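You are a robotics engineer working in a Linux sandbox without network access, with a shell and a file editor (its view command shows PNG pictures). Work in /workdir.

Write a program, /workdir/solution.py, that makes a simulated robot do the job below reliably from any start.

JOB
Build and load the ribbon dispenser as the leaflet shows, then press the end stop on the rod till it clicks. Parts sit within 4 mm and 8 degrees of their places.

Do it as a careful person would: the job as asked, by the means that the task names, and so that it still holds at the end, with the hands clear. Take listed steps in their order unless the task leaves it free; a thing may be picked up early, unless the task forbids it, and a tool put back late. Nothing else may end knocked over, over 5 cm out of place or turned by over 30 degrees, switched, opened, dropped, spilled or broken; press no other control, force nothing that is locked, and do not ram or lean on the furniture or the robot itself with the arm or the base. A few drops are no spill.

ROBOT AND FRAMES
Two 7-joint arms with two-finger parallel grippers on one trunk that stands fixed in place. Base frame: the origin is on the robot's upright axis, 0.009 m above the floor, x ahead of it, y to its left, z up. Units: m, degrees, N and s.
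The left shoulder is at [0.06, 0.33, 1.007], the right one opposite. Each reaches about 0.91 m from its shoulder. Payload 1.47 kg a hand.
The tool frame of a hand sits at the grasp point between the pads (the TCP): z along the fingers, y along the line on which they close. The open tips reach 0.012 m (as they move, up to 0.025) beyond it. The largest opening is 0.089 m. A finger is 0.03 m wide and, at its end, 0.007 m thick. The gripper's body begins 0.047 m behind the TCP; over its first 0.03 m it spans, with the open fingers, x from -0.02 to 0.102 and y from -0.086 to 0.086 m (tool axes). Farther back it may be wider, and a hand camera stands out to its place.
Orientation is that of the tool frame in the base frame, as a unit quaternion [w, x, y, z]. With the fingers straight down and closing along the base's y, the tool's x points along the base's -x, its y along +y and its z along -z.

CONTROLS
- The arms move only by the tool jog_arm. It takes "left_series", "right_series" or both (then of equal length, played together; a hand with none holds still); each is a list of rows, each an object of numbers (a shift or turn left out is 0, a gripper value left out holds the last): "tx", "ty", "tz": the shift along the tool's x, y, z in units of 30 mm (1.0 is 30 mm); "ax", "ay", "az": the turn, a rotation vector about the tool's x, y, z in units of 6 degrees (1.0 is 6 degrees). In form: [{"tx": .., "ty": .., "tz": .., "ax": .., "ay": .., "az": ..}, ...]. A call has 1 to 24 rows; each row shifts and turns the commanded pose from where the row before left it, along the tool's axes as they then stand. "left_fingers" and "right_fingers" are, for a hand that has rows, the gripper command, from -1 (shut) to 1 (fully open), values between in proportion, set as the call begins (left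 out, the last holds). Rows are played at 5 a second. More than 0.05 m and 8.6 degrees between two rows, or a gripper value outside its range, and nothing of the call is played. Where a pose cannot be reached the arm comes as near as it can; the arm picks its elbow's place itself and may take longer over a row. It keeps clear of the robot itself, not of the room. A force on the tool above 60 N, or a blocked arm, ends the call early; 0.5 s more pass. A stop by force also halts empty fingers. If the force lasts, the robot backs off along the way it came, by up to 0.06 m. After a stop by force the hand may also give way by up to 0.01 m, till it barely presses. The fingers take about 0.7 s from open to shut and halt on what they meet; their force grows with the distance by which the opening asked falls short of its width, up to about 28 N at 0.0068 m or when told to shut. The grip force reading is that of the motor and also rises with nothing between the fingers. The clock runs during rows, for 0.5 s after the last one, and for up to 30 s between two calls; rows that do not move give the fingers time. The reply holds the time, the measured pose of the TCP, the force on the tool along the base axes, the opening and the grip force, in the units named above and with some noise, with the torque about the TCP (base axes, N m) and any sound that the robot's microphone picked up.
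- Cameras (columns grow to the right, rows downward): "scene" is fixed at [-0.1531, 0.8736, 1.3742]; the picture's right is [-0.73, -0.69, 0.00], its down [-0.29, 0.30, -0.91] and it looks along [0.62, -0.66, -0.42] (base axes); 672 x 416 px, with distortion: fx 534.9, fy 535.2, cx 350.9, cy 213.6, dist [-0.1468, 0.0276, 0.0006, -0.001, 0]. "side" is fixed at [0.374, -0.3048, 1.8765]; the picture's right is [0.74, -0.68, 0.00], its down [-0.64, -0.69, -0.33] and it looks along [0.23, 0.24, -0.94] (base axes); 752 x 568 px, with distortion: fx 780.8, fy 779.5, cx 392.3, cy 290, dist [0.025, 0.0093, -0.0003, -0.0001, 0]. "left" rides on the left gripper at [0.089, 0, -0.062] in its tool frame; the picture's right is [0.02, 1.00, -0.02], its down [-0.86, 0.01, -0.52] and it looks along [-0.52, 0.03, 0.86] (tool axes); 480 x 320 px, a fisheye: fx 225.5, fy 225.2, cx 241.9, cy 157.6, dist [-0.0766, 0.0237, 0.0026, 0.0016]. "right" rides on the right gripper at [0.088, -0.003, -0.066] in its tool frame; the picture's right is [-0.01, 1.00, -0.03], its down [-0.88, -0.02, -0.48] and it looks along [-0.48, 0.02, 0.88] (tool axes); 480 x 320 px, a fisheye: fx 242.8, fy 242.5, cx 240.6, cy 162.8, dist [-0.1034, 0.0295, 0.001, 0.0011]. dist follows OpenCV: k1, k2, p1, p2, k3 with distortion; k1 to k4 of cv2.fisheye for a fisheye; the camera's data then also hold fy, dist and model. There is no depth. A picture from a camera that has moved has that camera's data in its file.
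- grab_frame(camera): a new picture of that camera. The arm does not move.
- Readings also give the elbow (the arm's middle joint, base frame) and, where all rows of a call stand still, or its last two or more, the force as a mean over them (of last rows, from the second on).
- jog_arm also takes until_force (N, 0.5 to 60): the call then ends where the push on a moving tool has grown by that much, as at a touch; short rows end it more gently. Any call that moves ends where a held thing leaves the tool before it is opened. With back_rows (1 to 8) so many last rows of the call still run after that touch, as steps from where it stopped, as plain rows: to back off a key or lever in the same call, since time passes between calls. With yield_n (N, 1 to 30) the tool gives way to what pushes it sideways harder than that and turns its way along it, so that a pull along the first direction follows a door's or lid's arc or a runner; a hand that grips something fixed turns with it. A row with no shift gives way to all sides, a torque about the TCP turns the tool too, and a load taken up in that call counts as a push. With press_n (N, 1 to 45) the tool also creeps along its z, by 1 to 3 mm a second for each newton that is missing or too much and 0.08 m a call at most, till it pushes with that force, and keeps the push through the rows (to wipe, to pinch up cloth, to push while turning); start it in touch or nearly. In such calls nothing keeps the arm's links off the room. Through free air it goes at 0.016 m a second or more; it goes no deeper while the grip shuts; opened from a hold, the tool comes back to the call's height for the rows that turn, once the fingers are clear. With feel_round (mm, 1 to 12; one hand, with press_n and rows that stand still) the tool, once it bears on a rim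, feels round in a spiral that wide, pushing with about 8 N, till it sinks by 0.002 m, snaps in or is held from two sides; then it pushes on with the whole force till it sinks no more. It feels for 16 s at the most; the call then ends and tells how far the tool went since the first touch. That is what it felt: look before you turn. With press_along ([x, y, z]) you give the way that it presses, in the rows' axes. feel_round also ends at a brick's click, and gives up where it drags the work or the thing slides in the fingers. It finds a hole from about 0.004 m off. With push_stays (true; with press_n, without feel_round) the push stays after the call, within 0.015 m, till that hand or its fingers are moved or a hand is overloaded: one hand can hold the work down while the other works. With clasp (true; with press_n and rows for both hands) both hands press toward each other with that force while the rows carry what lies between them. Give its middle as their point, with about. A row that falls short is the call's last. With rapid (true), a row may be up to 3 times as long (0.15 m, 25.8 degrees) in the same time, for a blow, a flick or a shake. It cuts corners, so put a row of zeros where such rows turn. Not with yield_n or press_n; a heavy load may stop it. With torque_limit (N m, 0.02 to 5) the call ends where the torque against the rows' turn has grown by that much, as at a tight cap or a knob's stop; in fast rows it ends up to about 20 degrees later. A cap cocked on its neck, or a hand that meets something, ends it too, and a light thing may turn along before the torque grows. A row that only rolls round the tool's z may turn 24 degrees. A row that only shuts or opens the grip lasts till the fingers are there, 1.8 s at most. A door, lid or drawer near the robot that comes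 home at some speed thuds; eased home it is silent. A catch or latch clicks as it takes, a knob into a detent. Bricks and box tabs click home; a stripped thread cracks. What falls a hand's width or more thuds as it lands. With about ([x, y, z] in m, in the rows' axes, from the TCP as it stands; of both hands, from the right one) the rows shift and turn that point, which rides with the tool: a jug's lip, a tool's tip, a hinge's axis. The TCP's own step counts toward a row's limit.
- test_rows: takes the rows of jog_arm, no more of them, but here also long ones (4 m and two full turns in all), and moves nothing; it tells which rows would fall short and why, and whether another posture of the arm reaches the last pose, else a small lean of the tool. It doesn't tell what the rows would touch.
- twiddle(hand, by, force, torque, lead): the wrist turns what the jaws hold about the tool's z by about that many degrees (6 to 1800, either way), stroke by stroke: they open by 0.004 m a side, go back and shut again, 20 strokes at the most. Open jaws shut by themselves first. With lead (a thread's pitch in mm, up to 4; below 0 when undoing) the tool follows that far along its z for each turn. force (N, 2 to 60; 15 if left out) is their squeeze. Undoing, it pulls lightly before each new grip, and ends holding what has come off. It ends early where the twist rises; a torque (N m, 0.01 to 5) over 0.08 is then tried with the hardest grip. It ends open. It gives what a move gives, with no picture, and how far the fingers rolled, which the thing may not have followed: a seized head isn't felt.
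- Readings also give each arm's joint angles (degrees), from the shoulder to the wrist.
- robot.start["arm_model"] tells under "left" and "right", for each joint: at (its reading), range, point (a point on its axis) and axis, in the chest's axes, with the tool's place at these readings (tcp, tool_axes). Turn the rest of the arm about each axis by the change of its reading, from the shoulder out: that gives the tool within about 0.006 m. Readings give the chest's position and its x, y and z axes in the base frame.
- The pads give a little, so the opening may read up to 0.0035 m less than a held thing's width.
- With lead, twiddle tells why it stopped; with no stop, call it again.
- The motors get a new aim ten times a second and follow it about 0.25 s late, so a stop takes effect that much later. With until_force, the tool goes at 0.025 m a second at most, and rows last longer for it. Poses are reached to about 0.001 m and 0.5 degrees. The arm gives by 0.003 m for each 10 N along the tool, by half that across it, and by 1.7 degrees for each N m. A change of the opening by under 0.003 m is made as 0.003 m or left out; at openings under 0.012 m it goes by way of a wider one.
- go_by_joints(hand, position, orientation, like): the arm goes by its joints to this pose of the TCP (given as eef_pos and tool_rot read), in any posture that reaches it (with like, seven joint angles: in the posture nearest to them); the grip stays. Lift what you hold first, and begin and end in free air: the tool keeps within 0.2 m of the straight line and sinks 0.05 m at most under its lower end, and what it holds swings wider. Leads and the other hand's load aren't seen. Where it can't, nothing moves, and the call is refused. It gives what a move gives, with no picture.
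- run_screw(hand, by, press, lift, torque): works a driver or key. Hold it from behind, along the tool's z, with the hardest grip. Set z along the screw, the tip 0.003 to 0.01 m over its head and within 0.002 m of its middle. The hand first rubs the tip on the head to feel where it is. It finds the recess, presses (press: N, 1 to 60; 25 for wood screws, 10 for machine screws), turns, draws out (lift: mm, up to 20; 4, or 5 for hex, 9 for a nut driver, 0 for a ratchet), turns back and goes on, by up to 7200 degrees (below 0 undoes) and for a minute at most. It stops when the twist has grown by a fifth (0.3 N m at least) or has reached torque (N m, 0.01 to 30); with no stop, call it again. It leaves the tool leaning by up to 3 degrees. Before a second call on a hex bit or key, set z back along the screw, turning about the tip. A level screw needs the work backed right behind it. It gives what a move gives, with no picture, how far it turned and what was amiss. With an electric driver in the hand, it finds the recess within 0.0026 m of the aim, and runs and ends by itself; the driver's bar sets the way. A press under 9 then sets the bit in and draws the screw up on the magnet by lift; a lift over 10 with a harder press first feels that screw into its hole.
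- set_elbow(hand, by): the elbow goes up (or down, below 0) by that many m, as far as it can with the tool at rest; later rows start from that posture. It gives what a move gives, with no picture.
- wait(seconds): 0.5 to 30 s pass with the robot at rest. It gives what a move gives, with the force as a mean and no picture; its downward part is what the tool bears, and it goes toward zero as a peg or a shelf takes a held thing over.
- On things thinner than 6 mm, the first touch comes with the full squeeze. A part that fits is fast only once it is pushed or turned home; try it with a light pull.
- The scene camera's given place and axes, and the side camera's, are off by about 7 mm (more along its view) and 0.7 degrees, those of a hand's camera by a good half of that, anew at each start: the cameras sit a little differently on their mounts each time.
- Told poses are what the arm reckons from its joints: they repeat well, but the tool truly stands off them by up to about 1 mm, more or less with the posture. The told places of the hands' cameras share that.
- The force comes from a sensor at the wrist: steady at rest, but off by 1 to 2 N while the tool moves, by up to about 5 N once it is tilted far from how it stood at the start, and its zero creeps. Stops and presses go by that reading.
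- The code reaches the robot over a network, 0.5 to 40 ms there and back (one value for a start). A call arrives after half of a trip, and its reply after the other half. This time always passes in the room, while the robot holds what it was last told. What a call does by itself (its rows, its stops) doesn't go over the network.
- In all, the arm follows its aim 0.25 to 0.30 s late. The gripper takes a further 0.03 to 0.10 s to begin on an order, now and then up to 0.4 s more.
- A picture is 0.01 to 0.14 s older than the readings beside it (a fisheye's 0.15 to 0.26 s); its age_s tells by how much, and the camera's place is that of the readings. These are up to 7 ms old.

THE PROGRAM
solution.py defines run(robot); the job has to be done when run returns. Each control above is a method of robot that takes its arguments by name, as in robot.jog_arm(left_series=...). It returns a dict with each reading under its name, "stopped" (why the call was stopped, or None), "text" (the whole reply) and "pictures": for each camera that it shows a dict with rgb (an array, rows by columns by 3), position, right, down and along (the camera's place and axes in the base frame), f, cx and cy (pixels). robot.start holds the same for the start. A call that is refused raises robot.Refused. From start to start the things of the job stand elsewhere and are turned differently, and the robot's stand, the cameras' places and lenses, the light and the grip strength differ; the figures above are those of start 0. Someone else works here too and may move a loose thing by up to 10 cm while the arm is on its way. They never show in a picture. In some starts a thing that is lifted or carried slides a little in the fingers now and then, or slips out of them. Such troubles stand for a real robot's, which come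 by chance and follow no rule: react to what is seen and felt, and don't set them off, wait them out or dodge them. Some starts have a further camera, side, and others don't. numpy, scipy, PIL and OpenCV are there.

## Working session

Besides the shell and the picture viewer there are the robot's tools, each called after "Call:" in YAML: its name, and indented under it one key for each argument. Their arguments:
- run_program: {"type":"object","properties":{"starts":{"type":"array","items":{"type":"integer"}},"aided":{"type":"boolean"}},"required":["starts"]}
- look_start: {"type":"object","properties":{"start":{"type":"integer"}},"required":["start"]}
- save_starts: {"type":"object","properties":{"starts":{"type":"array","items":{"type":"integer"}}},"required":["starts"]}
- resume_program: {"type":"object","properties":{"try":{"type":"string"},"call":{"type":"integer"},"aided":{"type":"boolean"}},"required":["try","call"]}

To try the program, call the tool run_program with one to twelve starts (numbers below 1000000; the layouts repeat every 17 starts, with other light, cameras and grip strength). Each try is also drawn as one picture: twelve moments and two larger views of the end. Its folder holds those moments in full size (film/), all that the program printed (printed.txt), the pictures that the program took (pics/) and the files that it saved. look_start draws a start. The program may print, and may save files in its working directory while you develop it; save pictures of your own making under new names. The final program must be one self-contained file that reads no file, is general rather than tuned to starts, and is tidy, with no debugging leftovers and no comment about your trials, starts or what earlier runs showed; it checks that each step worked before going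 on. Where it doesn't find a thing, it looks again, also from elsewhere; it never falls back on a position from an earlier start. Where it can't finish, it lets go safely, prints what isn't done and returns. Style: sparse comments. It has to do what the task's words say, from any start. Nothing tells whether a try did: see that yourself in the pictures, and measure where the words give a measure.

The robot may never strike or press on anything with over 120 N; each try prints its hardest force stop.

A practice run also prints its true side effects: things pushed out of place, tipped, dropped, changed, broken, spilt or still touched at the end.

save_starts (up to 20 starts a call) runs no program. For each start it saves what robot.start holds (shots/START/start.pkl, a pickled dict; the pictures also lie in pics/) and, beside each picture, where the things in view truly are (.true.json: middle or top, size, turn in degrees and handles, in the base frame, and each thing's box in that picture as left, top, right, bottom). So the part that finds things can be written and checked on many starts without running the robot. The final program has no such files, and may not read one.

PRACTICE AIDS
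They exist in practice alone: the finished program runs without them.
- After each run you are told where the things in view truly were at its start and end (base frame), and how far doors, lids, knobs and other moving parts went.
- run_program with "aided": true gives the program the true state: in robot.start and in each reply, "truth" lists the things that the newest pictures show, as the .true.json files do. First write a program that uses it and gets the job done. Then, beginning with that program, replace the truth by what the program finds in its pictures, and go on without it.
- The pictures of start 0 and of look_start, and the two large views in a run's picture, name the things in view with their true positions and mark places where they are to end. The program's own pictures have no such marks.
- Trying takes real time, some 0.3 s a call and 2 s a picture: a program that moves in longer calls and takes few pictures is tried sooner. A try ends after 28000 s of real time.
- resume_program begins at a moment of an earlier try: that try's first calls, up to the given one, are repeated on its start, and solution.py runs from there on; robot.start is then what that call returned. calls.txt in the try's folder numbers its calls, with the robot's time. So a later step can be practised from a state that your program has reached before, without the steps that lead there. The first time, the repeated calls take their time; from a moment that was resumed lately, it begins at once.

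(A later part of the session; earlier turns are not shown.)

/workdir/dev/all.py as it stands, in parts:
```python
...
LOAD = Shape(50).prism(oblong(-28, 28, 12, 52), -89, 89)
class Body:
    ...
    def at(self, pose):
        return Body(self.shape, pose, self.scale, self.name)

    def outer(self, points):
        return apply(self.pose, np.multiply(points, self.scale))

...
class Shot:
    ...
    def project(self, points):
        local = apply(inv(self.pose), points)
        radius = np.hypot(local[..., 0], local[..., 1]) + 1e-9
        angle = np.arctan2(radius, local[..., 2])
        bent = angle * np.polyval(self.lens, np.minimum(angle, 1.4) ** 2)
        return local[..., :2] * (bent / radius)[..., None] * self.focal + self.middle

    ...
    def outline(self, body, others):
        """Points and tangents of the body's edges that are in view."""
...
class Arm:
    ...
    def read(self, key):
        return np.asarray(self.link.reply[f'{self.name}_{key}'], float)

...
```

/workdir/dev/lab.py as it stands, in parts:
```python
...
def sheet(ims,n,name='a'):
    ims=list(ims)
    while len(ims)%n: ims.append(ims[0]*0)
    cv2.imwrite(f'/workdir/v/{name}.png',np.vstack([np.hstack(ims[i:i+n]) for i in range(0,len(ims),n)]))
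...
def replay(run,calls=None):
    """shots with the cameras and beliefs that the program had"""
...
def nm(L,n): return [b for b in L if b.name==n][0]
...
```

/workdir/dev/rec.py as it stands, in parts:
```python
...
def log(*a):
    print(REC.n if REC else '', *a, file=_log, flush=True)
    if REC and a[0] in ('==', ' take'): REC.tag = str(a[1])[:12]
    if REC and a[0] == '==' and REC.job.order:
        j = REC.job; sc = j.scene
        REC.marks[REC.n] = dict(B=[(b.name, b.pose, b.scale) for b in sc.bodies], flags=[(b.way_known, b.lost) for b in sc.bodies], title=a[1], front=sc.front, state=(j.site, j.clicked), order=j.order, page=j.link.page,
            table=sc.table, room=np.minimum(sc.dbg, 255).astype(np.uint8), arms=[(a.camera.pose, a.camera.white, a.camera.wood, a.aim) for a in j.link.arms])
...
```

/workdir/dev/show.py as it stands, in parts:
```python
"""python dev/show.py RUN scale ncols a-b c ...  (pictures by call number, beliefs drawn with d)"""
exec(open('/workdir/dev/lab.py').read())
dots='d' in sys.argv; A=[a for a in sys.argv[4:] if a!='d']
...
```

Call:
run_program:
  starts: [0,1,2,4,6,14]
  aided: true

```text
start 0: the program ran to its end; ended at 2307 s after 1698 calls; force stops 0; side effects: none; picture: runs/017_start0/film.png
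truly, at the start (base frame, m): dispenser base middle [0.705, 0.038, 0.738], turned -153.0 degrees; green ribbon reel middle [0.593, 0.262, 0.741], turned 32.0 degrees; orange ribbon reel middle [0.652, 0.359, 0.741], turned 26.0 degrees; purple ribbon reel middle [0.565, 0.305, 0.74], turned -72.0 degrees; red ribbon reel middle [0.679, 0.316, 0.742], turned 83.0 degrees; blue ribbon reel middle [0.706, 0.273, 0.742], turned 88.0 degrees; yellow ribbon reel middle [0.62, 0.218, 0.74], turned -41.0 degrees; divider middle [0.771, -0.167, 0.735], turned 80.0 degrees; divider middle [0.758, -0.224, 0.735], turned 87.0 degrees; divider middle [0.761, -0.268, 0.735], turned 95.0 degrees; divider middle [0.748, -0.293, 0.735], turned 80.0 degrees; divider middle [0.731, -0.352, 0.735], turned 79.0 degrees; dispenser rod middle [0.682, -0.238, 0.73], turned -56.0 degrees; end stop middle [0.644, -0.166, 0.727], turned -10.0 degrees; reel tray middle [0.636, 0.289, 0.721], turned -58.0 degrees
truly, at the end (base frame, m): dispenser base middle [0.622, 0.039, 0.738], turned -92.0 degrees; green ribbon reel middle [0.624, 0.111, 0.748], turned -2.0 degrees; orange ribbon reel middle [0.623, 0.082, 0.747], turned 178.0 degrees; purple ribbon reel middle [0.622, 0.055, 0.747], turned -2.0 degrees; red ribbon reel middle [0.621, 0.025, 0.747], turned -2.0 degrees; blue ribbon reel middle [0.62, -0.007, 0.748], turned -2.0 degrees; yellow ribbon reel middle [0.619, -0.035, 0.748], turned -2.0 degrees; divider middle [0.619, -0.02, 0.742], turned 88.0 degrees; divider middle [0.62, 0.01, 0.742], turned 88.0 degrees; divider middle [0.621, 0.039, 0.742], turned 88.0 degrees; divider middle [0.622, 0.069, 0.742], turned 88.0 degrees; divider middle [0.623, 0.098, 0.742], turned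 88.0 degrees; dispenser rod middle [0.622, 0.033, 0.748], turned -2.0 degrees; end stop middle [0.561, -0.114, 0.721], turned 90.0 degrees; reel tray middle [0.636, 0.289, 0.721], turned -58.0 degrees; divider tray middle [0.696, -0.239, 0.72], turned -100.0 degrees
Not done: finding the rod, checking the dispenser, threading the rod, putting on the end stop, pressing the end stop home. Last trouble: the rod was not found.

start 1: the program ran to its end; ended at 960 s after 679 calls; force stops 0; side effects: none; picture: runs/017_start1/film.png
truly, at the start (base frame, m): dispenser base middle [0.743, 0.033, 0.746], turned -39.0 degrees; yellow ribbon reel middle [0.64, 0.248, 0.75], turned 169.0 degrees; orange ribbon reel middle [0.761, 0.331, 0.749], turned -91.0 degrees; green ribbon reel middle [0.659, 0.35, 0.749], turned -168.0 degrees; purple ribbon reel middle [0.741, 0.229, 0.749], turned 170.0 degrees; red ribbon reel middle [0.751, 0.28, 0.75], turned 169.0 degrees; blue ribbon reel middle [0.649, 0.299, 0.75], turned 166.0 degrees; divider middle [0.734, -0.235, 0.744], turned 93.0 degrees; divider middle [0.746, -0.274, 0.744], turned 94.0 degrees; divider middle [0.74, -0.325, 0.744], turned 86.0 degrees; divider middle [0.764, -0.346, 0.744], turned 98.0 degrees; divider middle [0.771, -0.389, 0.744], turned 98.0 degrees; dispenser rod middle [0.684, -0.314, 0.739], turned -156.0 degrees; end stop middle [0.623, -0.256, 0.736], turned -172.0 degrees; reel tray middle [0.7, 0.289, 0.729], turned -101.0 degrees
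truly, at the end (base frame, m): dispenser base middle [0.638, 0.006, 0.746], turned -89.0 degrees; yellow ribbon reel middle [0.637, 0.082, 0.757], turned -179.0 degrees; orange ribbon reel middle [0.637, 0.052, 0.756], turned 1.0 degrees; green ribbon reel middle [0.638, 0.022, 0.756], turned -179.0 degrees; purple ribbon reel middle [0.639, -0.01, 0.757], turned 1.0 degrees; red ribbon reel middle [0.639, -0.041, 0.757], turned 1.0 degrees; blue ribbon reel middle [0.64, -0.071, 0.756], turned 1.0 degrees; divider middle [0.64, -0.055, 0.75], turned 91.0 degrees; divider middle [0.64, -0.025, 0.75], turned 91.0 degrees; divider middle [0.639, 0.006, 0.75], turned 91.0 degrees; divider middle [0.638, 0.036, 0.75], turned 91.0 degrees; divider middle [0.638, 0.066, 0.75], turned 91.0 degrees; dispenser rod middle [0.638, -0.001, 0.757], turned 1.0 degrees; end stop middle [0.635, 0.114, 0.757], turned 1.0 degrees; divider tray middle [0.698, -0.314, 0.729], turned -83.0 degrees; reel tray middle [0.7, 0.289, 0.729], turned -101.0 degrees

start 2: the program ran to its end; ended at 908 s after 629 calls; force stops 0; side effects: none; picture: runs/017_start2/film.png
truly, at the start (base frame, m): dispenser base middle [0.744, 0.057, 0.744], turned -142.0 degrees; blue ribbon reel middle [0.741, 0.387, 0.748], turned -175.0 degrees; orange ribbon reel middle [0.632, 0.377, 0.748], turned -175.0 degrees; green ribbon reel middle [0.642, 0.268, 0.748], turned -170.0 degrees; yellow ribbon reel middle [0.746, 0.333, 0.747], turned -71.0 degrees; red ribbon reel middle [0.637, 0.323, 0.747], turned -77.0 degrees; purple ribbon reel middle [0.751, 0.278, 0.748], turned -175.0 degrees; divider middle [0.749, -0.077, 0.742], turned 88.0 degrees; divider middle [0.762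, -0.164, 0.742], turned 89.0 degrees; divider middle [0.764, -0.191, 0.742], turned 91.0 degrees; divider middle [0.76, -0.214, 0.742], turned 96.0 degrees; divider middle [0.751, -0.267, 0.742], turned 91.0 degrees; dispenser rod middle [0.684, -0.192, 0.736], turned -163.0 degrees; end stop middle [0.628, -0.123, 0.733], turned -180.0 degrees; divider tray middle [0.699, -0.192, 0.725], turned -89.0 degrees; reel tray middle [0.692, 0.328, 0.726], turned -85.0 degrees
truly, at the end (base frame, m): dispenser base middle [0.62, 0.073, 0.744], turned -90.0 degrees; blue ribbon reel middle [0.62, 0.151, 0.754], turned -180.0 degrees; orange ribbon reel middle [0.62, 0.12, 0.755], turned -180.0 degrees; green ribbon reel middle [0.62, 0.089, 0.755], turned -180.0 degrees; yellow ribbon reel middle [0.62, 0.055, 0.755], turned -180.0 degrees; red ribbon reel middle [0.62, 0.023, 0.754], turned 0.0 degrees; purple ribbon reel middle [0.62, -0.007, 0.754], turned -180.0 degrees; divider middle [0.62, 0.009, 0.749], turned 90.0 degrees; divider middle [0.62, 0.041, 0.749], turned 90.0 degrees; divider middle [0.62, 0.105, 0.749], turned 90.0 degrees; divider middle [0.62, 0.137, 0.749], turned 90.0 degrees; divider middle [0.62, 0.073, 0.749], turned 90.0 degrees; dispenser rod middle [0.619, 0.066, 0.755], turned 0.0 degrees; end stop middle [0.619, 0.188, 0.755], turned 180.0 degrees; reel tray middle [0.692, 0.328, 0.726], turned -85.0 degrees; divider tray middle [0.698, -0.193, 0.725], turned -90.0 degrees

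start 4: the program ran to its end; ended at 1811 s after 1353 calls; force stops 0; side effects: none; picture: runs/017_start4/film.png
truly, at the start (base frame, m): dispenser base middle [0.724, -0.052, 0.738], turned 57.0 degrees; blue ribbon reel middle [0.763, 0.134, 0.742], turned -10.0 degrees; orange ribbon reel middle [0.658, 0.142, 0.741], turned 41.0 degrees; purple ribbon reel middle [0.771, 0.239, 0.742], turned 46.0 degrees; yellow ribbon reel middle [0.666, 0.247, 0.742], turned 52.0 degrees; red ribbon reel middle [0.767, 0.187, 0.741], turned 51.0 degrees; green ribbon reel middle [0.662, 0.195, 0.742], turned -8.0 degrees; divider middle [0.698, -0.297, 0.736], turned 89.0 degrees; divider middle [0.675, -0.372, 0.736], turned 97.0 degrees; divider middle [0.696, -0.399, 0.736], turned 88.0 degrees; divider middle [0.698, -0.427, 0.736], turned 73.0 degrees; divider middle [0.697, -0.505, 0.736], turned 101.0 degrees; dispenser rod middle [0.619, -0.396, 0.73], turned 16.0 degrees; end stop middle [0.569, -0.326, 0.727], turned 178.0 degrees; divider tray middle [0.634, -0.396, 0.72], turned -92.0 degrees; note card middle [0.492, 0.861, 0.75], turned -3.0 degrees
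truly, at the end (base frame, m): dispenser base middle [0.581, -0.016, 0.738], turned -105.0 degrees; blue ribbon reel middle [0.601, 0.059, 0.748], turned 165.0 degrees; orange ribbon reel middle [0.593, 0.03, 0.749], turned 165.0 degrees; purple ribbon reel middle [0.585, -0.001, 0.748], turned 165.0 degrees; yellow ribbon reel middle [0.577, -0.033, 0.749], turned -15.0 degrees; red ribbon reel middle [0.569, -0.061, 0.748], turned 165.0 degrees; green ribbon reel middle [0.562, -0.09, 0.748], turned 165.0 degrees; divider middle [0.566, -0.075, 0.742], turned 75.0 degrees; divider middle [0.573, -0.045, 0.742], turned 75.0 degrees; divider middle [0.588, 0.014, 0.742], turned 75.0 degrees; divider middle [0.581, -0.016, 0.742], turned 75.0 degrees; divider middle [0.596, 0.044, 0.742], turned 75.0 degrees; dispenser rod middle [0.579, -0.023, 0.748], turned 165.0 degrees; end stop middle [0.569, -0.326, 0.727], turned 178.0 degrees; divider tray middle [0.634, -0.396, 0.72], turned -92.0 degrees; reel tray middle [0.715, 0.191, 0.721], turned -94.0 degrees
Not done: finding the rod, checking the dispenser, putting on the end stop, pressing the end stop home. Last trouble: the rod was not found.

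start 6: the program ran to its end; ended at 2318 s after 1716 calls; force stops 0; side effects: ribbon tray2 hangs over the edge; picture: runs/017_start6/film.png
truly, at the start (base frame, m): dispenser base middle [0.729, 0.123, 0.741], turned 110.0 degrees; red ribbon reel middle [0.711, 0.452, 0.745], turned 92.0 degrees; orange ribbon reel middle [0.728, 0.309, 0.744], turned -124.0 degrees; yellow ribbon reel middle [0.759, 0.349, 0.745], turned 141.0 degrees; green ribbon reel middle [0.679, 0.412, 0.745], turned 146.0 degrees; purple ribbon reel middle [0.791, 0.389, 0.744], turned -143.0 degrees; blue ribbon reel middle [0.648, 0.372, 0.745], turned 85.0 degrees; divider middle [0.677, -0.128, 0.739], turned 97.0 degrees; divider middle [0.675, -0.151, 0.739], turned 89.0 degrees; divider middle [0.688, -0.227, 0.739], turned 93.0 degrees; divider middle [0.691, -0.255, 0.739], turned 97.0 degrees; divider middle [0.695, -0.316, 0.739], turned 84.0 degrees; dispenser rod middle [0.606, -0.226, 0.73], turned 94.0 degrees; end stop middle [0.555, -0.163, 0.731], turned -173.0 degrees; reel tray middle [0.719, 0.38, 0.725], turned -128.0 degrees
truly, at the end (base frame, m): dispenser base middle [0.623, 0.049, 0.741], turned -92.0 degrees; red ribbon reel middle [0.626, 0.124, 0.752], turned 178.0 degrees; orange ribbon reel middle [0.625, 0.094, 0.751], turned 178.0 degrees; yellow ribbon reel middle [0.624, 0.064, 0.751], turned 178.0 degrees; green ribbon reel middle [0.623, 0.034, 0.751], turned -2.0 degrees; purple ribbon reel middle [0.621, 0.004, 0.751], turned 178.0 degrees; blue ribbon reel middle [0.62, -0.024, 0.751], turned 178.0 degrees; divider middle [0.623, 0.05, 0.746], turned 87.0 degrees; divider middle [0.624, 0.079, 0.746], turned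 -93.0 degrees; divider middle [0.621, -0.01, 0.746], turned 88.0 degrees; divider middle [0.622, 0.02, 0.746], turned 87.0 degrees; divider middle [0.625, 0.108, 0.746], turned 88.0 degrees; dispenser rod middle [0.622, 0.044, 0.752], turned 178.0 degrees; end stop middle [0.408, -0.095, 0.729], turned 75.0 degrees; reel tray middle [0.719, 0.38, 0.725], turned -128.0 degrees; divider tray middle [0.528, -0.151, 0.724], turned -59.0 degrees
truly, parts that move: heat tool switch slides from 0 (shut) to 9 (open) mm: 0 at the start, 0 to 0 on the way, 0 at the end
Not done: finding the stop, checking the dispenser, putting on the end stop, pressing the end stop home. Last trouble: the stop was not found.

start 14: the program ran to its end; ended at 2107 s after 1589 calls; force stops 0; side effects: none; picture: runs/017_start14/film.png
truly, at the start (base frame, m): dispenser base middle [0.687, -0.045, 0.75], turned -91.0 degrees; blue ribbon reel middle [0.672, 0.118, 0.754], turned 179.0 degrees; orange ribbon reel middle [0.682, 0.224, 0.753], turned -76.0 degrees; yellow ribbon reel middle [0.788, 0.213, 0.754], turned -84.0 degrees; purple ribbon reel middle [0.783, 0.161, 0.754], turned 179.0 degrees; red ribbon reel middle [0.778, 0.108, 0.753], turned -119.0 degrees; green ribbon reel middle [0.677, 0.171, 0.754], turned 179.0 degrees; divider middle [0.67, -0.247, 0.748], turned 91.0 degrees; divider middle [0.649, -0.28, 0.748], turned 105.0 degrees; divider middle [0.671, -0.319, 0.748], turned 77.0 degrees; divider middle [0.669, -0.395, 0.748], turned 88.0 degrees; divider middle [0.674, -0.424, 0.748], turned 91.0 degrees; dispenser rod middle [0.595, -0.338, 0.743], turned -11.0 degrees; end stop middle [0.54, -0.272, 0.74], turned -179.0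 degrees; divider tray middle [0.61, -0.337, 0.732], turned -89.0 degrees; note card middle [0.455, 0.838, 0.762], turned -7.0 degrees
truly, at the end (base frame, m): dispenser base middle [0.619, -0.173, 0.759], turned -91.0 degrees; blue ribbon reel middle [0.621, -0.093, 0.762], turned -61.0 degrees; orange ribbon reel middle [0.62, -0.124, 0.765], turned -74.0 degrees; yellow ribbon reel middle [0.619, -0.154, 0.767], turned -155.0 degrees; purple ribbon reel middle [0.62, -0.188, 0.779], turned 154.0 degrees; red ribbon reel middle [0.618, -0.218, 0.776], turned 172.0 degrees; green ribbon reel middle [0.618, -0.245, 0.776], turned -23.0 degrees; divider middle [0.619, -0.234, 0.774], turned 89.0 degrees; divider middle [0.62, -0.204, 0.776], turned 89.0 degrees; divider middle [0.619, -0.173, 0.763], turned 89.0 degrees; divider middle [0.62, -0.142, 0.76], turned 89.0 degrees; divider middle [0.621, -0.111, 0.757], turned 89.0 degrees; dispenser rod middle [0.616, -0.29, 0.778], turned -163.0 degrees; end stop middle [0.541, -0.273, 0.74], turned 2.0 degrees; divider tray middle [0.61, -0.338, 0.732], turned -88.0 degrees; powdered card middle [0.567, 0.81, 0.762], turned -16.0 degrees
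Not done: finding the base, finding the rod, checking the dispenser, threading the rod, putting on the end stop, pressing the end stop home. Last trouble: the base was not found.
```

```bash
cd /workdir && cat > dev/lg.sh <<'EOF'
# lg.sh RUN FROM TO [grep -v pattern]
awk -v a=$2 -v b=$3 '$1+0>=a && $1+0<=b' /workdir/runs/$1/log.txt | sed 's/array//g; s/np.float64//g; s/true err/te/; s/  */ /g; s/\[ /[/g; s/ \]/]/g' | grep -Ev "${4:-zzzz}" | cut -c1-${W:-170}
EOF
for s in 0 1 2 4 6 14; do echo "-- $s"; grep -E "TROUBLE|LOST|END|  ! |refused" runs/017_start$s/log.txt | cut -c1-70 | awk '{k=$0; sub(/^[0-9]+ +/,"",k); if(k!=p) print; p=k}' | head -14; done; bash dev/lg.sh 017_start1 520 700 | sed -n '/checking/,$p' | head -120 | grep -v "track divider" | cut -c1-130
```

```text
-- 0
8 swing refused left [463.7 230.  940.8]
24 swing refused right [ 463.7 -230.   940.8]
246 TROUBLE the divider did not go into its slot 
688 swing refused left [463.5 -51.  870. ]
714 swing refused left [463.3 -50.2 870. ]
761 swing refused left [463.7 230.  940.8]
778 swing refused right [ 463.7 -230.   940.8]
844 TROUBLE the rod was not found 
868 swing refused left [463.7 230.  940.8]
885 swing refused right [ 463.7 -230.   940.8]
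951 TROUBLE the rod was not found 
975 swing refused left [463.7 230.  940.8]
992 swing refused right [ 463.7 -230.   940.8]
1058 TROUBLE the rod was not found 
-- 1
8 swing refused left [463.7 230.  940.8]
24 swing refused right [ 463.7 -230.   940.8]
513   ! jog_arm ['stopped in row 9 (right hand): the held thing left t
513   LOST rod 0.0 [ 640.4 -211.4  786.6] []
513 TROUBLE the rod is not in the fingers 
661   ! jog_arm ['snap']
677 END True robot 960 real 1000 cpu 84
-- 2
8 swing refused left [463.7 230.  940.8]
24 swing refused right [ 463.7 -230.   940.8]
255   ! jog_arm ['stopped in row 2 (left hand): the arm was blocked (f
257   ! jog_arm ['stopped in row 1 (left hand): the arm was blocked (f
580 swing refused left [524.4 170.3 874.9]
610   ! jog_arm ['snap']
626 END True robot 908 real 918 cpu 78
-- 4
8 swing refused left [463.7 230.  940.8]
24 swing refused right [ 463.7 -230.   940.8]
477 swing refused left [405.  -69.  871.3]
527 swing refused left [463.7 230.  940.8]
544 swing refused right [ 463.7 -230.   940.8]
612 TROUBLE the rod was not found 
652 swing refused left [463.7 230.  940.8]
669 swing refused right [ 463.7 -230.   940.8]
723 TROUBLE the rod was not found 
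761 swing refused left [463.7 230.  940.8]
778 swing refused right [ 463.7 -230.   940.8]
830 TROUBLE the rod was not found 
855 swing refused left [463.7 230.  940.8]
872 swing refused right [ 463.7 -230.   940.8]
-- 6
8 swing refused left [463.7 230.  940.8]
24 swing refused right [ 463.7 -230.   940.8]
96   LOST base 22.1 [734.3 125.2 714.4] []
96 TROUBLE the base is not in the fingers 
224 TROUBLE the divider did not go into its slot 
408 TROUBLE the right hand did not get to its pose 
517 TROUBLE the fingers met something beside the divider 
880 swing refused left [461.7 -29.4 874.8]
941 swing refused left [463.7 230.  940.8]
958 swing refused right [ 463.7 -230.   940.8]
996 TROUBLE the stop was not found 
1013 swing refused right [ 500. -470.  980.]
1020 swing refused left [463.7 230.  940.8]
1037 swing refused right [ 463.7 -230.   940.8]
-- 14
8 swing refused left [463.7 230.  940.8]
24 swing refused right [ 463.7 -230.   940.8]
184   LOST divider 0.0 [ 670.1 -320.1  778.9] []
184 TROUBLE the divider is not in the fingers 
447 swing refused left [687.7 170.2 882.7]
552 swing refused left [463.7 230.  940.8]
569 swing refused right [ 463.7 -230.   940.8]
607 TROUBLE the rod did not stay in its place 
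644 swing refused left [463.7 230.  940.8]
661 swing refused right [ 463.7 -230.   940.8]
756 swing refused left [463.7 230.  940.8]
809 TROUBLE the base was not found 
851 swing refused left [463.7 230.  940.8]
862 swing refused right [ 573.2 -126.1  946.7]
530 == checking the dispenser
539 track base 0.51 [-0.2 -0.1 -0.2] te [0.4 -1.1 0.3]
539 track red 0.67 [0. 0.4 0.2] te [0.8 -0.8 -0.8]
539 track orange 0.63 [0.4 0.2 -0.2] te [0.8 -0.3 -0.2]
539 track yellow 0.63 [0.5 0.1 0.1] te [0.5 -1. -0.9]
539 track green 0.65 [0.2 0.1 -0.] te [0.5 -0.8 -0.3]
539 track blue 0.72 [0.3 0.2 -0.2] te [0.4 -1.5 -0.4]
539 track purple 0.68 [-0.1 -0.1 0.2] te [1. 0.4 -0.9]
539 inspected [('red', ([46.7, 0.4, -1.])), ('orange', ([-46.8, 0.4, -1.4])), ('yellow', ([-76.1, 0.7, -1.1])), ('green', ([-16.3,
539 == threading the rod
539 take rod right 0.3 w 20 yaw -88 -89 tilt roll [-0.8 0.] [637.5 1.2 757.2]
544 track rod 0.72 [-1. 1. -0.2] te [-1.1 -0.5 0.5]
547 down [0.1 0.2 -0.3 -0.1 -0. 0.1] False
548 gripped 20.5 20.5
563 track base 0.58 [-0.3 0.4 0.6] te [0.1 -0.8 0.8]
563 watch 0.69 in hand [0.4 -0.8 -0.2 0. -0.6 -0.1] base [-0.2 -0.7 1.] part [-0.8 -0.7 -0.2]
571 pushed [-1.4 0.2 -1.] [-0.4 -3.1 0.1] [-0.2 1.2 -0.5]
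579 track base 0.69 [-0.4 3. -0.2] te [-0.6 -0.7 0.8]
579 track rod 0.51 [1.2 -2.4 -0.8] te [0.5 -0.1 -1.1]
579 seated? rod [-0.2 1. -1.8] 0.4
579 == checking the dispenser
589 track base 0.52 [0.9 -0.4 -0.4] te [0.3 -1.1 0.4]
589 track red 0.65 [-0. -0.1 -0.1] te [0.6 -0.9 -0.7]
589 track orange 0.57 [-0. 0.4 -0.1] te [0.6 0.1 -0.2]
589 track yellow 0.67 [-0.1 0.1 -0.] te [0.2 -0.9 -0.8]
589 track green 0.66 [0.1 -0.1 -0.3] te [0.6 -0.9 -0.4]
589 track blue 0.68 [-0.1 0.6 -0.2] te [0.3 -0.9 -0.5]
589 track purple 0.67 [0.3 -0.1 -0.2] te [1.3 0.3 -0.9]
589 track rod 0.48 [-0.1 -0.3 0.1] te [1.3 -0.8 -1.4]
589 inspected [('red', ([46.8, 0.4, -1.])), ('orange', ([-47.2, 0.3, -1.5])), ('yellow', ([-76.2, 0.6, -1.1])), ('green', ([-16.2,
589 == putting on the end stop
589 take stop left 0.4 w 20 yaw -121 -89 tilt roll [-0.2 -0.] [635. 115.5 757.3]
594 track stop 0.65 [-0.7 0.1 -0.3] te [0.5 0.1 0.9]
597 down [-0.4 0. 0.1 -0.1 0.1 -0.2] False
598 gripped 20.0 20.5
608 track base 0.52 [-0.4 0.8 0.9] te [-0.1 -0.3 1.3]
608 watch 0.55 in hand [-0.6 -0.1 -0.7 -0. -3.7 -0.3] base [0.1 -0. 1.2] part [-0.2 0.2 0.1]
618 slid 2.7 [1.7 0.7 -1.3] [0.2 -0.9 0.6] [-0.3 0.3 -0.9]
625 track base 0.75 [0.3 -3.5 0.] te [-0.6 -0.5 1.2]
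625 track stop 0.52 [-0.3 1.6 -0.6] te [-0.1 -1.1 1.5]
625 seated? stop [0.3 -0.7 -0.6] 1.7
625 == checking the dispenser
636 track base 0.52 [0.6 -0.8 -0.5] te [0. -1.3 0.7]
636 track red 0.65 [-0.5 -0.2 -0.1] te [0.7 -1.3 -0.5]
636 track orange 0.63 [-0.6 -0.5 0.1] te [-0.2 -0.6 0.2]
636 track yellow 0.62 [-0.4 -0.1 -0.2] te [0.7 -1.3 -0.7]
636 track green 0.64 [-0.8 0. -0.2] te [0.6 -1.1 -0.3]
636 track blue 0.7 [-0.4 0.2 -0.2] te [0.4 -0.9 -0.4]
636 track purple 0.68 [-0.4 0.3 -0.2] te [0.5 0.4 -0.8]
636 track rod 0.4 [-1.7 0.2 1.1] te [-0.7 1.1 -0.]
636 track stop 0.65 [-0.4 -0.4 -0.3] te [-0.1 -2.3 0.7]
636 inspected [('red', ([47. , -0.1, -1.1])), ('orange', ([-46.7, -0.3, -1.4])), ('yellow', ([-76.1, 0.2, -1.3])), ('green', ([-16
636 == pressing the end stop home
653 press 3.8 -0.5
654 press 6.9 -0.4
655 press 9.9 -0.3
656 press 13.2 -0.3
657 press 16.7 -0.2
658 press 19.5 -0.1
659 press 22.9 0.0
660 press 25.8 0.0
661 ! jog_arm ['snap']
661 press 28.1 0.7
663 == checking the dispenser
673 track base 0.52 [0.5 -0.1 0.] te [0.5 -1.5 0.7]
673 track red 0.69 [0.4 0.1 0.2] te [1. -1.3 -0.3]
673 track orange 0.62 [0.6 0.3 0.] te [0.6 -0.4 0.2]
673 track yellow 0.61 [0.4 -0. 0.1] te [0.1 -1.4 -0.6]
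673 track green 0.66 [0.5 -0.1 -0.] te [0.4 -1.3 -0.3]
673 track blue 0.69 [0.1 0.2 0.2] te [0.6 -0.9 -0.2]
673 track purple 0.67 [0. -0.2 0.2] te [0.1 0. -0.5]
673 track rod 0.37 [-1.4 -0.3 0.6] te [-1.6 -0.3 0.6]
673 track stop 0.7 [0.9 -0.1 0.] te [0.5 -1.5 -0.2]
673 inspected [('red', ([46.9, 0.2, -0.9])), ('orange', ([-47. , 0.4, -1.4])), ('yellow', ([-76.1, 0.6, -1.2])), ('green', ([-16.1
677 END True robot 960 real 1000 cpu 84
```

```bash
cd /workdir && V='track (divider|red|orange|yellow|green|blue|purple) 0.[5-9]|inspected|swing'; echo S0; bash dev/lg.sh 017_start0 560 760 "$V" | cut -c1-150 | tail -22; echo S4;  bash dev/lg.sh 017_start4 440 530 "$V" | tail -14| cut -c1-150; echo S14;  bash dev/lg.sh 017_start14 485 607 "$V" | tail -24| cut -c1-150
cat > /tmp/t4.py <<'EOF'
exec(open('/workdir/dev/lab.py').read())
ims=[]
for run,c in [('017_start1',(579,589)),('017_start2',(525,545)),('017_start4',(490,506)),('017_start0',(700,730))]:
    S=replay(run,[c])[-3:]
    for s in S:
        B=S[-1].B; rod=nm(B,'rod'); k=rod.at(rod.pose); 
        im=cv2.resize(s.rgb[:,:,::-1],None,fx=6,fy=6,interpolation=cv2.INTER_CUBIC)
        p,t=s.outline(rod,[b for b in B if b is not rod]+[Body(LOAD,B[0].pose,B[0].scale)])
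        for u in (s.project(p)+.5)*6-.5: cv2.circle(im,(int(round(u[0])),int(round(u[1]))),1,(255,255,0),-1)
        c=(s.project(rod.outer((105,0,0)))+.5)*6
        im=cv2.getRectSubPix(im,(260,260),(float(int(c[0]))+.5,float(int(c[1]))+.5)); cv2.putText(im,f'{run[4:]} {s.i} n{len(p)}',(4,16),0,.5,(0,0,255),1); ims.append(im)
sheet(ims,6)
EOF
python /tmp/t4.py
```

```text
S0
648 track stop 0.63 [-0.2 0.2 2.2] te [-0.4 0.6 1.]
648 mark stop (-10.2, 0, 0) right 0.09406429529190063
648 take stop right 1.49 w 20 yaw 80 0 tilt roll [-2.5 -1.1] [560. -120. 720.2]
653 track stop 0.5 [-0.5 -2.3 -2.6] te [-0.9 -1.7 -1.7]
656 down [-0.3 -0.3 -3.5 -0.1 0. -0.1] True
657 gripped 20.5 20.2
661 set down [0. 0.1 0.]
668 track stop 0.59 [0.2 6.7 -0.6] te [-2. 0.7 -1.4]
668 take rod right 0.31 w 20 yaw -100 -91 tilt roll [-0.6 -0.] [620.7 28.8 747.7]
673 track rod 0.69 [1.4 0.7 -0.6] te [0.6 0.8 0.1]
678 down [0.3 0.5 0.2 -0.1 -0.2 -0.] False
679 gripped 20.5 20.2
694 track base 0.63 [-0.1 -0.1 0.1] te [-0.4 1.3 -1.]
694 watch 0.74 in hand [-0.3 -0.2 0.6 -0. -0.3 0.] base [-0. 1.5 -1.] part [0.1 1.2 0.5]
704 pushed [197.8 0.6 -0.8] [-0.1 0.4 -1.] [0.6 2.9 -0.3]
720 track base 0.64 [0.6 5.7 -0.1] te [-0.4 1.1 -1.]
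720 watch 0.74 in hand [0.2 -0. -0.2 0. -0. 0.2] base [0. 1.3 -1.] part [0.4 1.9 0.4]
729 pushed [0.2 -0.8 -0.8] [0.3 -4.9 1.4] [0. 0.1 0.]
737 track base 0.66 [-0.3 2.4 0.] te [-0.3 1.7 -0.9]
737 track rod 0.29 [-1.5 -2.6 0.8] te [-2.8 -0.1 -0.2]
753 track base 0.69 [-0.5 -1. 0.3] te [-0.8 0.7 -0.6]
753 review rod [(0.58, ([624.3, 35.5, 741.1]), 0.1), (0.42, ([669.5, 203.5, 720.]), -0.1), (0.38, ([591.9, -84.7, 753.1]), -0.1)]
S4
458 track base 0.54 [-0.5 0.2 -0.1] te [-0.3 -0.5 1.2]
458 == threading the rod
458 take rod right 0.63 w 21 yaw -93 75 tilt roll [0.6 -0.] [576.7 -23.2 750.3]
463 track rod 0.67 [-0.9 0.8 0.4] te [-1. 0.9 2.]
466 down [-0.1 -0.1 -0.5 -0.2 -0. -0.2] False
467 gripped 21.3 20.9
483 track base 0.66 [-0.1 -0.1 0.6] te [-0.4 -0.7 1.8]
483 watch 0.63 in hand [-0.3 -0.5 -0.4 0. -0.6 0.5] base [-0.1 -1. 2.] part [0.5 -0.3 1.5]
492 pushed [15.8 2.1 0.2] [-0.5 0. -2.7] [0.3 0.6 -0.5]
494 pushed [-3.6 1.8 1.1] [-0.5 -0.5 -3.] [0.4 0.9 -0.2]
502 track base 0.76 [4. 3.8 0.1] te [0.9 -0.1 2.]
502 track rod 0.33 [-3.4 -3.4 0.2] te [0.8 0.7 4.6]
517 track base 0.62 [-1. -0.3 -1.] te [-0.1 -0.5 1.1]
517 review rod [(0.37, ([581.8, -21. , 752.5]), -0.0), (0.23, ([570.6, 65.4, 724.4]), -0.0), (0.17, ([522.8, 38.3, 743.7]), 0.1)]
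S14
487 track base 0.58 [0.4 -1. -0.8] te [0.5 -0.1 0.6]
487 == threading the rod
487 take rod right 0.24 w 21 yaw 91 89 tilt roll [1.4 -0.] [621.4 -73.9 761.8]
492 track rod 0.76 [-1. 0. -0.2] te [-0.5 -0.1 2.2]
495 down [0.1 0.3 0.1 -0. 0.1 0.1] False
496 gripped 21.2 21.0
511 track base 0.59 [-0.8 0.7 1.1] te [-0.3 0.6 1.7]
511 watch 0.64 in hand [-1.3 0.5 -1.7 -0. -1.8 0.1] base [-0.2 0.4 2.] part [0.2 1. 0.9]
520 pushed [-1.6 -0.5 -0.3] [-0.6 -2.8 -0.4] [0.9 1.6 1.1]
528 track base 0.78 [-0.3 2.5 -0.5] te [0.5 -0.1 1.4]
528 track rod 0.43 [-0.1 -3.5 -0.4] te [1. -0.3 1.2]
542 track base 0.68 [0.1 -0.6 -0.3] te [0.6 -0.7 1.1]
542 review rod [(0.52, ([618.4, -71.2, 761.1]), 0.0), (0.36, ([508.8, -36.8, 724.3]), 0.0), (0.36, ([499.4, -129.1, 733.7]), 0.1)]
580 review rod [(0.58, ([620.2, -71.6, 759.8]), 0.0), (0.31, ([496.6, -104.3, 755.1]), 0.0), (0.3, ([493.7, -140.6, 731.9]), -0.0)]
593 track base 0.68 [-0.2 0. -0.3] te [0.4 -0.7 0.9]
593 review rod [(0.44, ([616.8, -71.4, 764.5]), -0.0), (0.41, ([486.3, -165. , 740.4]), 0.0), (0.34, ([507.1, -121.6, 759.]), 0.0)]
607 track base 0.69 [0.1 0.1 0.1] te [0.4 -0.6 0.9]
607 review rod [(0.5, ([619.5, -72.6, 753.1]), 0.1), (0.39, ([509.4, -123. , 759.1]), -0.0), (0.34, ([532. , 17.6, 763.6]), -0.0)]
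607 found 0.5 [619.5 -72.6 753.1] [-0. -1. 0.1] [0.4 -1.6 -7.8]
607 seated? rod [1.3 -0.9 -9.1] 4.6
607 TROUBLE the rod did not stay in its place 
607 == checking the dispenser
```

View /workdir/v/a.png

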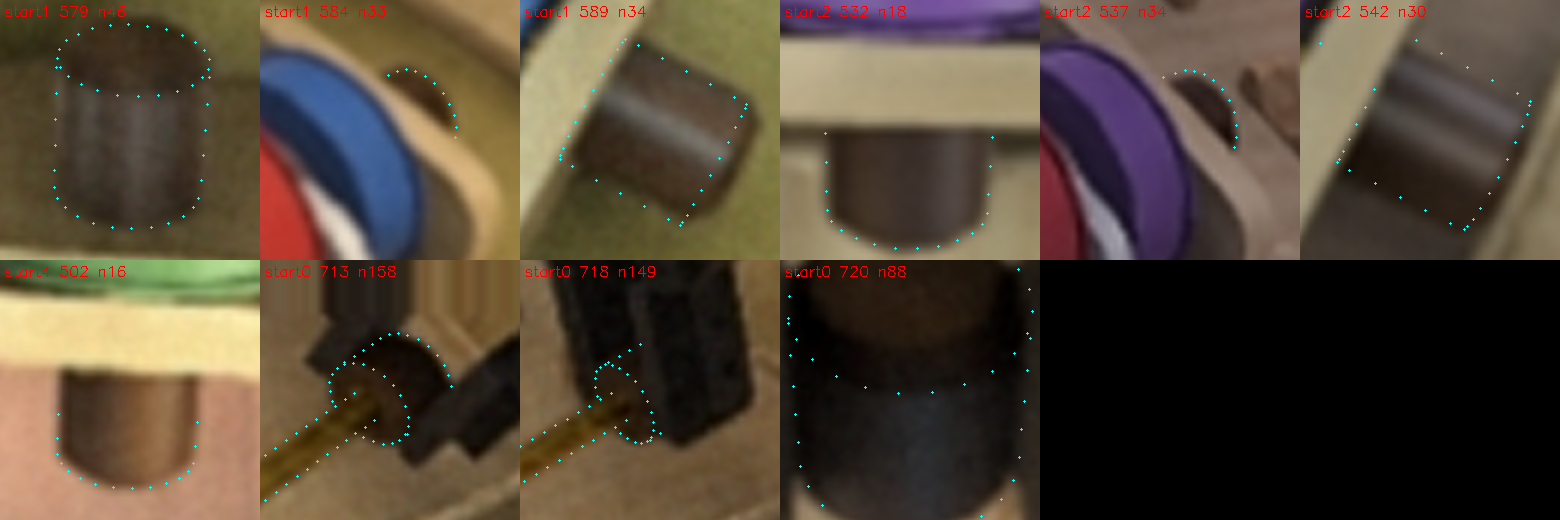

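```bash
cd /workdir && V='track (divider|red|orange|yellow|green|blue|purple|base) 0.[5-9]|inspected|swing|gripped'; bash dev/lg.sh 017_start6 75 530 "$V" | cut -c1-135 | grep -v "^8[0-9] [a-z]* \[" | head -130
```

```text
81 scene 714.8 0.96 [-0.2 -0.4 0.5] [0.23, 0.25, 0.27] 1913
81 == setting the base
87 mark base (0, 35.5, 19) left -0.0025463104248046875
87 take base left 1.93 w 68 yaw -70 90 tilt roll [10. 0.] [620. 63.1 714.8]
95 down [0.1 0.1 0.1 0.2 -0. -0.1] False
96 LOST base 22.1 [734.3 125.2 714.4] []
96 TROUBLE the base is not in the fingers 
99 == finding the base
114 review base [(0.75, ([758.8, 136. , 714.7]), 0.0)]
114 found 0.75 [758.8 136. 714.7] [-0.5 0.8 0.] [-0.2 -1. 0.5]
114 == setting the base
119 mark base (0, 35.5, 19) left 0.025774896144866943
119 place [(1.11, ([620. , 56.4]), -90), (1.18, ([640. , 56.4]), -90)] now [758.8 136.4 714.] 122 inf
119 place [(1.11, ([620. , 56.4]), -90), (1.18, ([640. , 56.4]), -90)] now [758.8 136.4 714.] 122 inf
119 take base left 2.22 w 68 yaw -58 90 tilt roll [10. 0.] [620. 56.4 714.8]
127 down [0.3 -0.3 0.2 -0. -0.1 0.] False
133 set down [0.5 -0.5 0.1]
140 == setting the base
145 mark base (0, -35.5, 19) left 0.40290677547454834
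145 place [(0.79, ([620. , 56.4]), -90), (0.89, ([620. , 36.4]), -90)] now [620. 56.4 714.3] -90 0.19
145 == fitting divider 1
145 take divider right 0.47 w 6 yaw 3 0 tilt roll [19.8 0.1] [620. -3.1 751.8]
154 down [-0.1 -0.3 0.3 -0. 0. -0.] False
164 watch 0.6 in hand [-0.6 0.6 -0.3 0.4 -0. 0.5] base [0.1 -0.7 0.7] part [-0.7 -0.6 -0.4]
170 slot 17.4 14.8 [0.2 -0.6 1.1]
179 watch 0.63 in hand [-0.7 -0.2 -0.4 -1.1 0.2 1.3] base [-0.2 0. 0.6] part [-0.7 -1.1 -0.6]
185 slot 16.9 14.7 [-0.1 -0.6 0.9]
191 watch 0.71 in hand [-0.2 -0.1 -0.3 0.2 0.3 0.6] base [-0.1 -0.2 0.6] part [-0.7 -1.4 -0.7]
197 slot 14.3 13.7 [0.2 0.5 1.1]
203 watch 0.72 in hand [-0.1 -0.2 0.2 0.2 -0. 0.3] base [-0.9 -0.3 0.7] part [-0.5 -1.7 -1.3]
209 slot 16.3 14.4 [0.2 -0.9 1.2]
217 watch 0.7 in hand [-0.1 0.4 -0.6 -0.7 0.1 0.1] base [-0.6 -0.5 0.6] part [-0.7 -1.4 -1.9]
223 slot 14.2 13.3 [0.1 -0.5 0.5]
224 TROUBLE the divider did not go into its slot 
227 set down [1.7 0.6 -1.1]
234 == fitting divider 1
234 take divider right 0.56 w 6 yaw 27 -1 tilt roll [19.4 0.2] [621.8 -6. 752.3]
242 down [1.1 -0.2 -0.1 0. 0.1 -0.1] False
249 watch 0.62 in hand [-0.5 0.1 -0.1 -0.1 0. 0.4] base [0.2 -0.6 0.7] part [-0.1 -0.7 -0.8]
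255 slot 17.7 17.2 [0.9 -1.4 1.7]
261 watch 0.61 in hand [-0.6 -0.3 -0.5 -0.3 0.1 1.4] base [0.1 -0.5 0.6] part [-0.3 -0.9 -1.3]
267 slot 17.5 14.6 [0.3 -1. 1.3]
273 watch 0.68 in hand [-0.5 0. -0.7 -0.4 0.4 0.6] base [-0.1 -0.9 0.5] part [0. -1.8 -1.6]
279 slot 15.9 15.4 [0.1 -0.7 0.3]
287 watch 0.7 in hand [0.1 -0.2 0.4 -1.3 -0. 0.5] base [-0.2 -0.9 0.6] part [-0.3 -1.4 -0.8]
293 slot 16.6 15.6 [0.1 -0.5 0.7]
301 watch 0.72 in hand [-0.4 -0.1 -0.3 1.1 0.2 -0.1] base [-0.2 -1.1 0.5] part [-0.4 -2. -1.6]
307 slot 15.9 15.7 [-0.2 -0.7 1.2]
308 TROUBLE the divider did not go into its slot 
311 set down [-1.5 0.6 -1.1]
318 == fitting divider 1
318 take divider right 0.57 w 6 yaw 28 -2 tilt roll [19.6 -0.] [620.1 -7.6 752.2]
327 down [-0.2 -0.2 -0.1 0.5 -0.5 -0.3] False
336 watch 0.61 in hand [-0.7 0.5 -0. -1. -0.1 1.] base [0. -0.6 0.8] part [-0.4 -1. -0.4]
342 slot 17.1 -0.8 [-2.2 -2.4 5.1]
349 seated? divider [-0.5 0.1 -0.6] 0.4
349 == fitting divider 2
349 take divider right 0.45 w 6 yaw 7 -2 tilt roll [19.3 -0.2] [620.2 22.5 752.2]
357 down [0.2 0.3 0.1 -0.3 0.2 -0.] False
366 watch 0.58 in hand [-0.6 0.6 0.4 -0.5 0.1 0.3] base [-0.7 -0.6 0.7] part [-0.8 -1.2 -0.4]
372 slot 16.4 -0.8 [-1.9 -1.8 4.2]
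379 seated? divider [0. 0. -1.] 0.7
379 == fitting divider 3
379 take divider right 2.22 w 6 yaw 6 -2 tilt roll [-0.1 5.4] [621.8 51.7 752.4]
387 down [0.2 0. 0.4 -0.1 0.2 -0.2] False
390 off goal right [-0.5 -2.2 -2.3 -0.3 -0.3 -0.] None
398 watch 0.65 in hand [-0.5 -0.2 0.8 -0.3 -0.1 0.] base [-0.5 -0.3 1.] part [-0.3 -0.4 -0.1]
404 slot 46.4 42.7 [0.4 -0.8 3.3]
406 off goal right [1.1 -2. -5.5 0.5 0.7 0.1] None
407 off goal right [1. -2. -5.3 0.2 0.6 -0.3] None
408 TROUBLE the right hand did not get to its pose 
409 off goal right [-7.2 1.5 16.6 0.6 -1.4 -0.] None
412 set down [0.8 -0. 14.6]
418 == fitting divider 3
418 take divider right 0.58 w 6 yaw 31 -2 tilt roll [19.8 -0.2] [621.5 51.7 752.7]
426 down [0.5 0.3 0. 0.1 0. 0.1] False
433 watch 0.63 in hand [-0.3 -0. 3.5 -1.3 0.1 -0.1] base [-0.2 -0.6 0.5] part [-1.1 -0.1 -0.6]
439 slot 14.6 -1.1 [-1.7 -2. 4.1]
446 seated? divider [-0.4 0.2 -1.5] 0.3
446 == fitting divider 4
446 take divider right 0.53 w 6 yaw -2 -3 tilt roll [20.2 -0.] [624.5 78.9 752.2]
451 track divider 0.06 [2.7 -3.3 -0.3] te [2.5 -4.1 -0.2]
465 track rod 0.1 [2.3 -4.6 0.3] te [106.8 -69.6 0.]
465 shifted rod 0.72 [-105.7 63.1 -2.6] [0.7 -0.7 0.1]
465 review divider [(0.82, ([610., -241., 729.]), -1.0), (0.75, ([522.5, -110.7, 727.4]), -1.0), (0.47, ([622.5, 41.3, 759.8]), -1.0)]
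479 track divider 0.03 [-2.8 0.3 -0.6] te [-3.6 -0. -0.3]
479 track stop 0.05 [-2.8 -4.4 0.8] te [144.1 -72.2 2.3]
479 shifted divider 0.82 [-84.1 75.1 -16.3] [0.1 -0.2 -1.]
479 shifted stop 0.31 [-80.3 -157. 67.9] [0.9 -0.2 -0.5]
479 review divider [(0.81, ([522.7, -110.9, 726.9]), -1.0), (0.39, ([523.3, -113.7, 743.7]), 0.0), (0.37, ([526.8, -122.9, 753.2]), 0.1
493 track rod 0.76 [0.1 1.6 1.6] te [-0.3 0.2 -1.3]
493 track stop 0.08 [-1.4 -2.7 -0.5] te [145.7 -70.3 1.]
493 shifted stop 0.47 [17.2 -78.2 -4.8] [0.2 -0.1 -1.]
493 review divider [(0.81, ([522.2, -110.7, 727.4]), -1.0), (0.44, ([606.7, 18.4, 772.4]), -0.9), (0.43, ([607.4, -7.8, 771.5]), -1.0)]
493 found 0.81 [522.2 -110.7 727.4] [0.2 0.1 -1.] [-0.6 -0.6 -0.2]
493 take divider right 2.24 w 56 yaw -81 -60 tilt roll [-23.8 -10.2] [530. -50. 740.9]
501 down [-3.5 -0.2 -7.2 0.1 0.1 0.1] True
517 track rod 0.8 [-0.1 -0.3 0.7] te [-0.3 -0.1 -0.6]
517 track stop 0.08 [-8. 4.6 -0.8] te [139.6 -63.2 0.6]
517 shifted stop 0.41 [59.7 168.6 31.9] [0.1 0.9 0.5]
517 review divider [(0.82, ([522.2, -110.9, 727.]), -1.0), (0.5, ([607.9, 18.3, 773.5]), -0.9), (0.46, ([609.5, 12.3, 760.8]), -1.0)]
517 found 0.82 [522.2 -110.9 727.] [0.2 0.1 -1.] [-0.7 -0.8 0.5]
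517 TROUBLE the fingers met something beside the divider 
517 == fitting divider 4
517 take divider right 3.22 w 40 yaw 8 30 tilt roll [-9.4 -4.8] [530. -50. 742.9]
527 down [0.2 -0. 0. 0.2 -0.1 0.2] False
```

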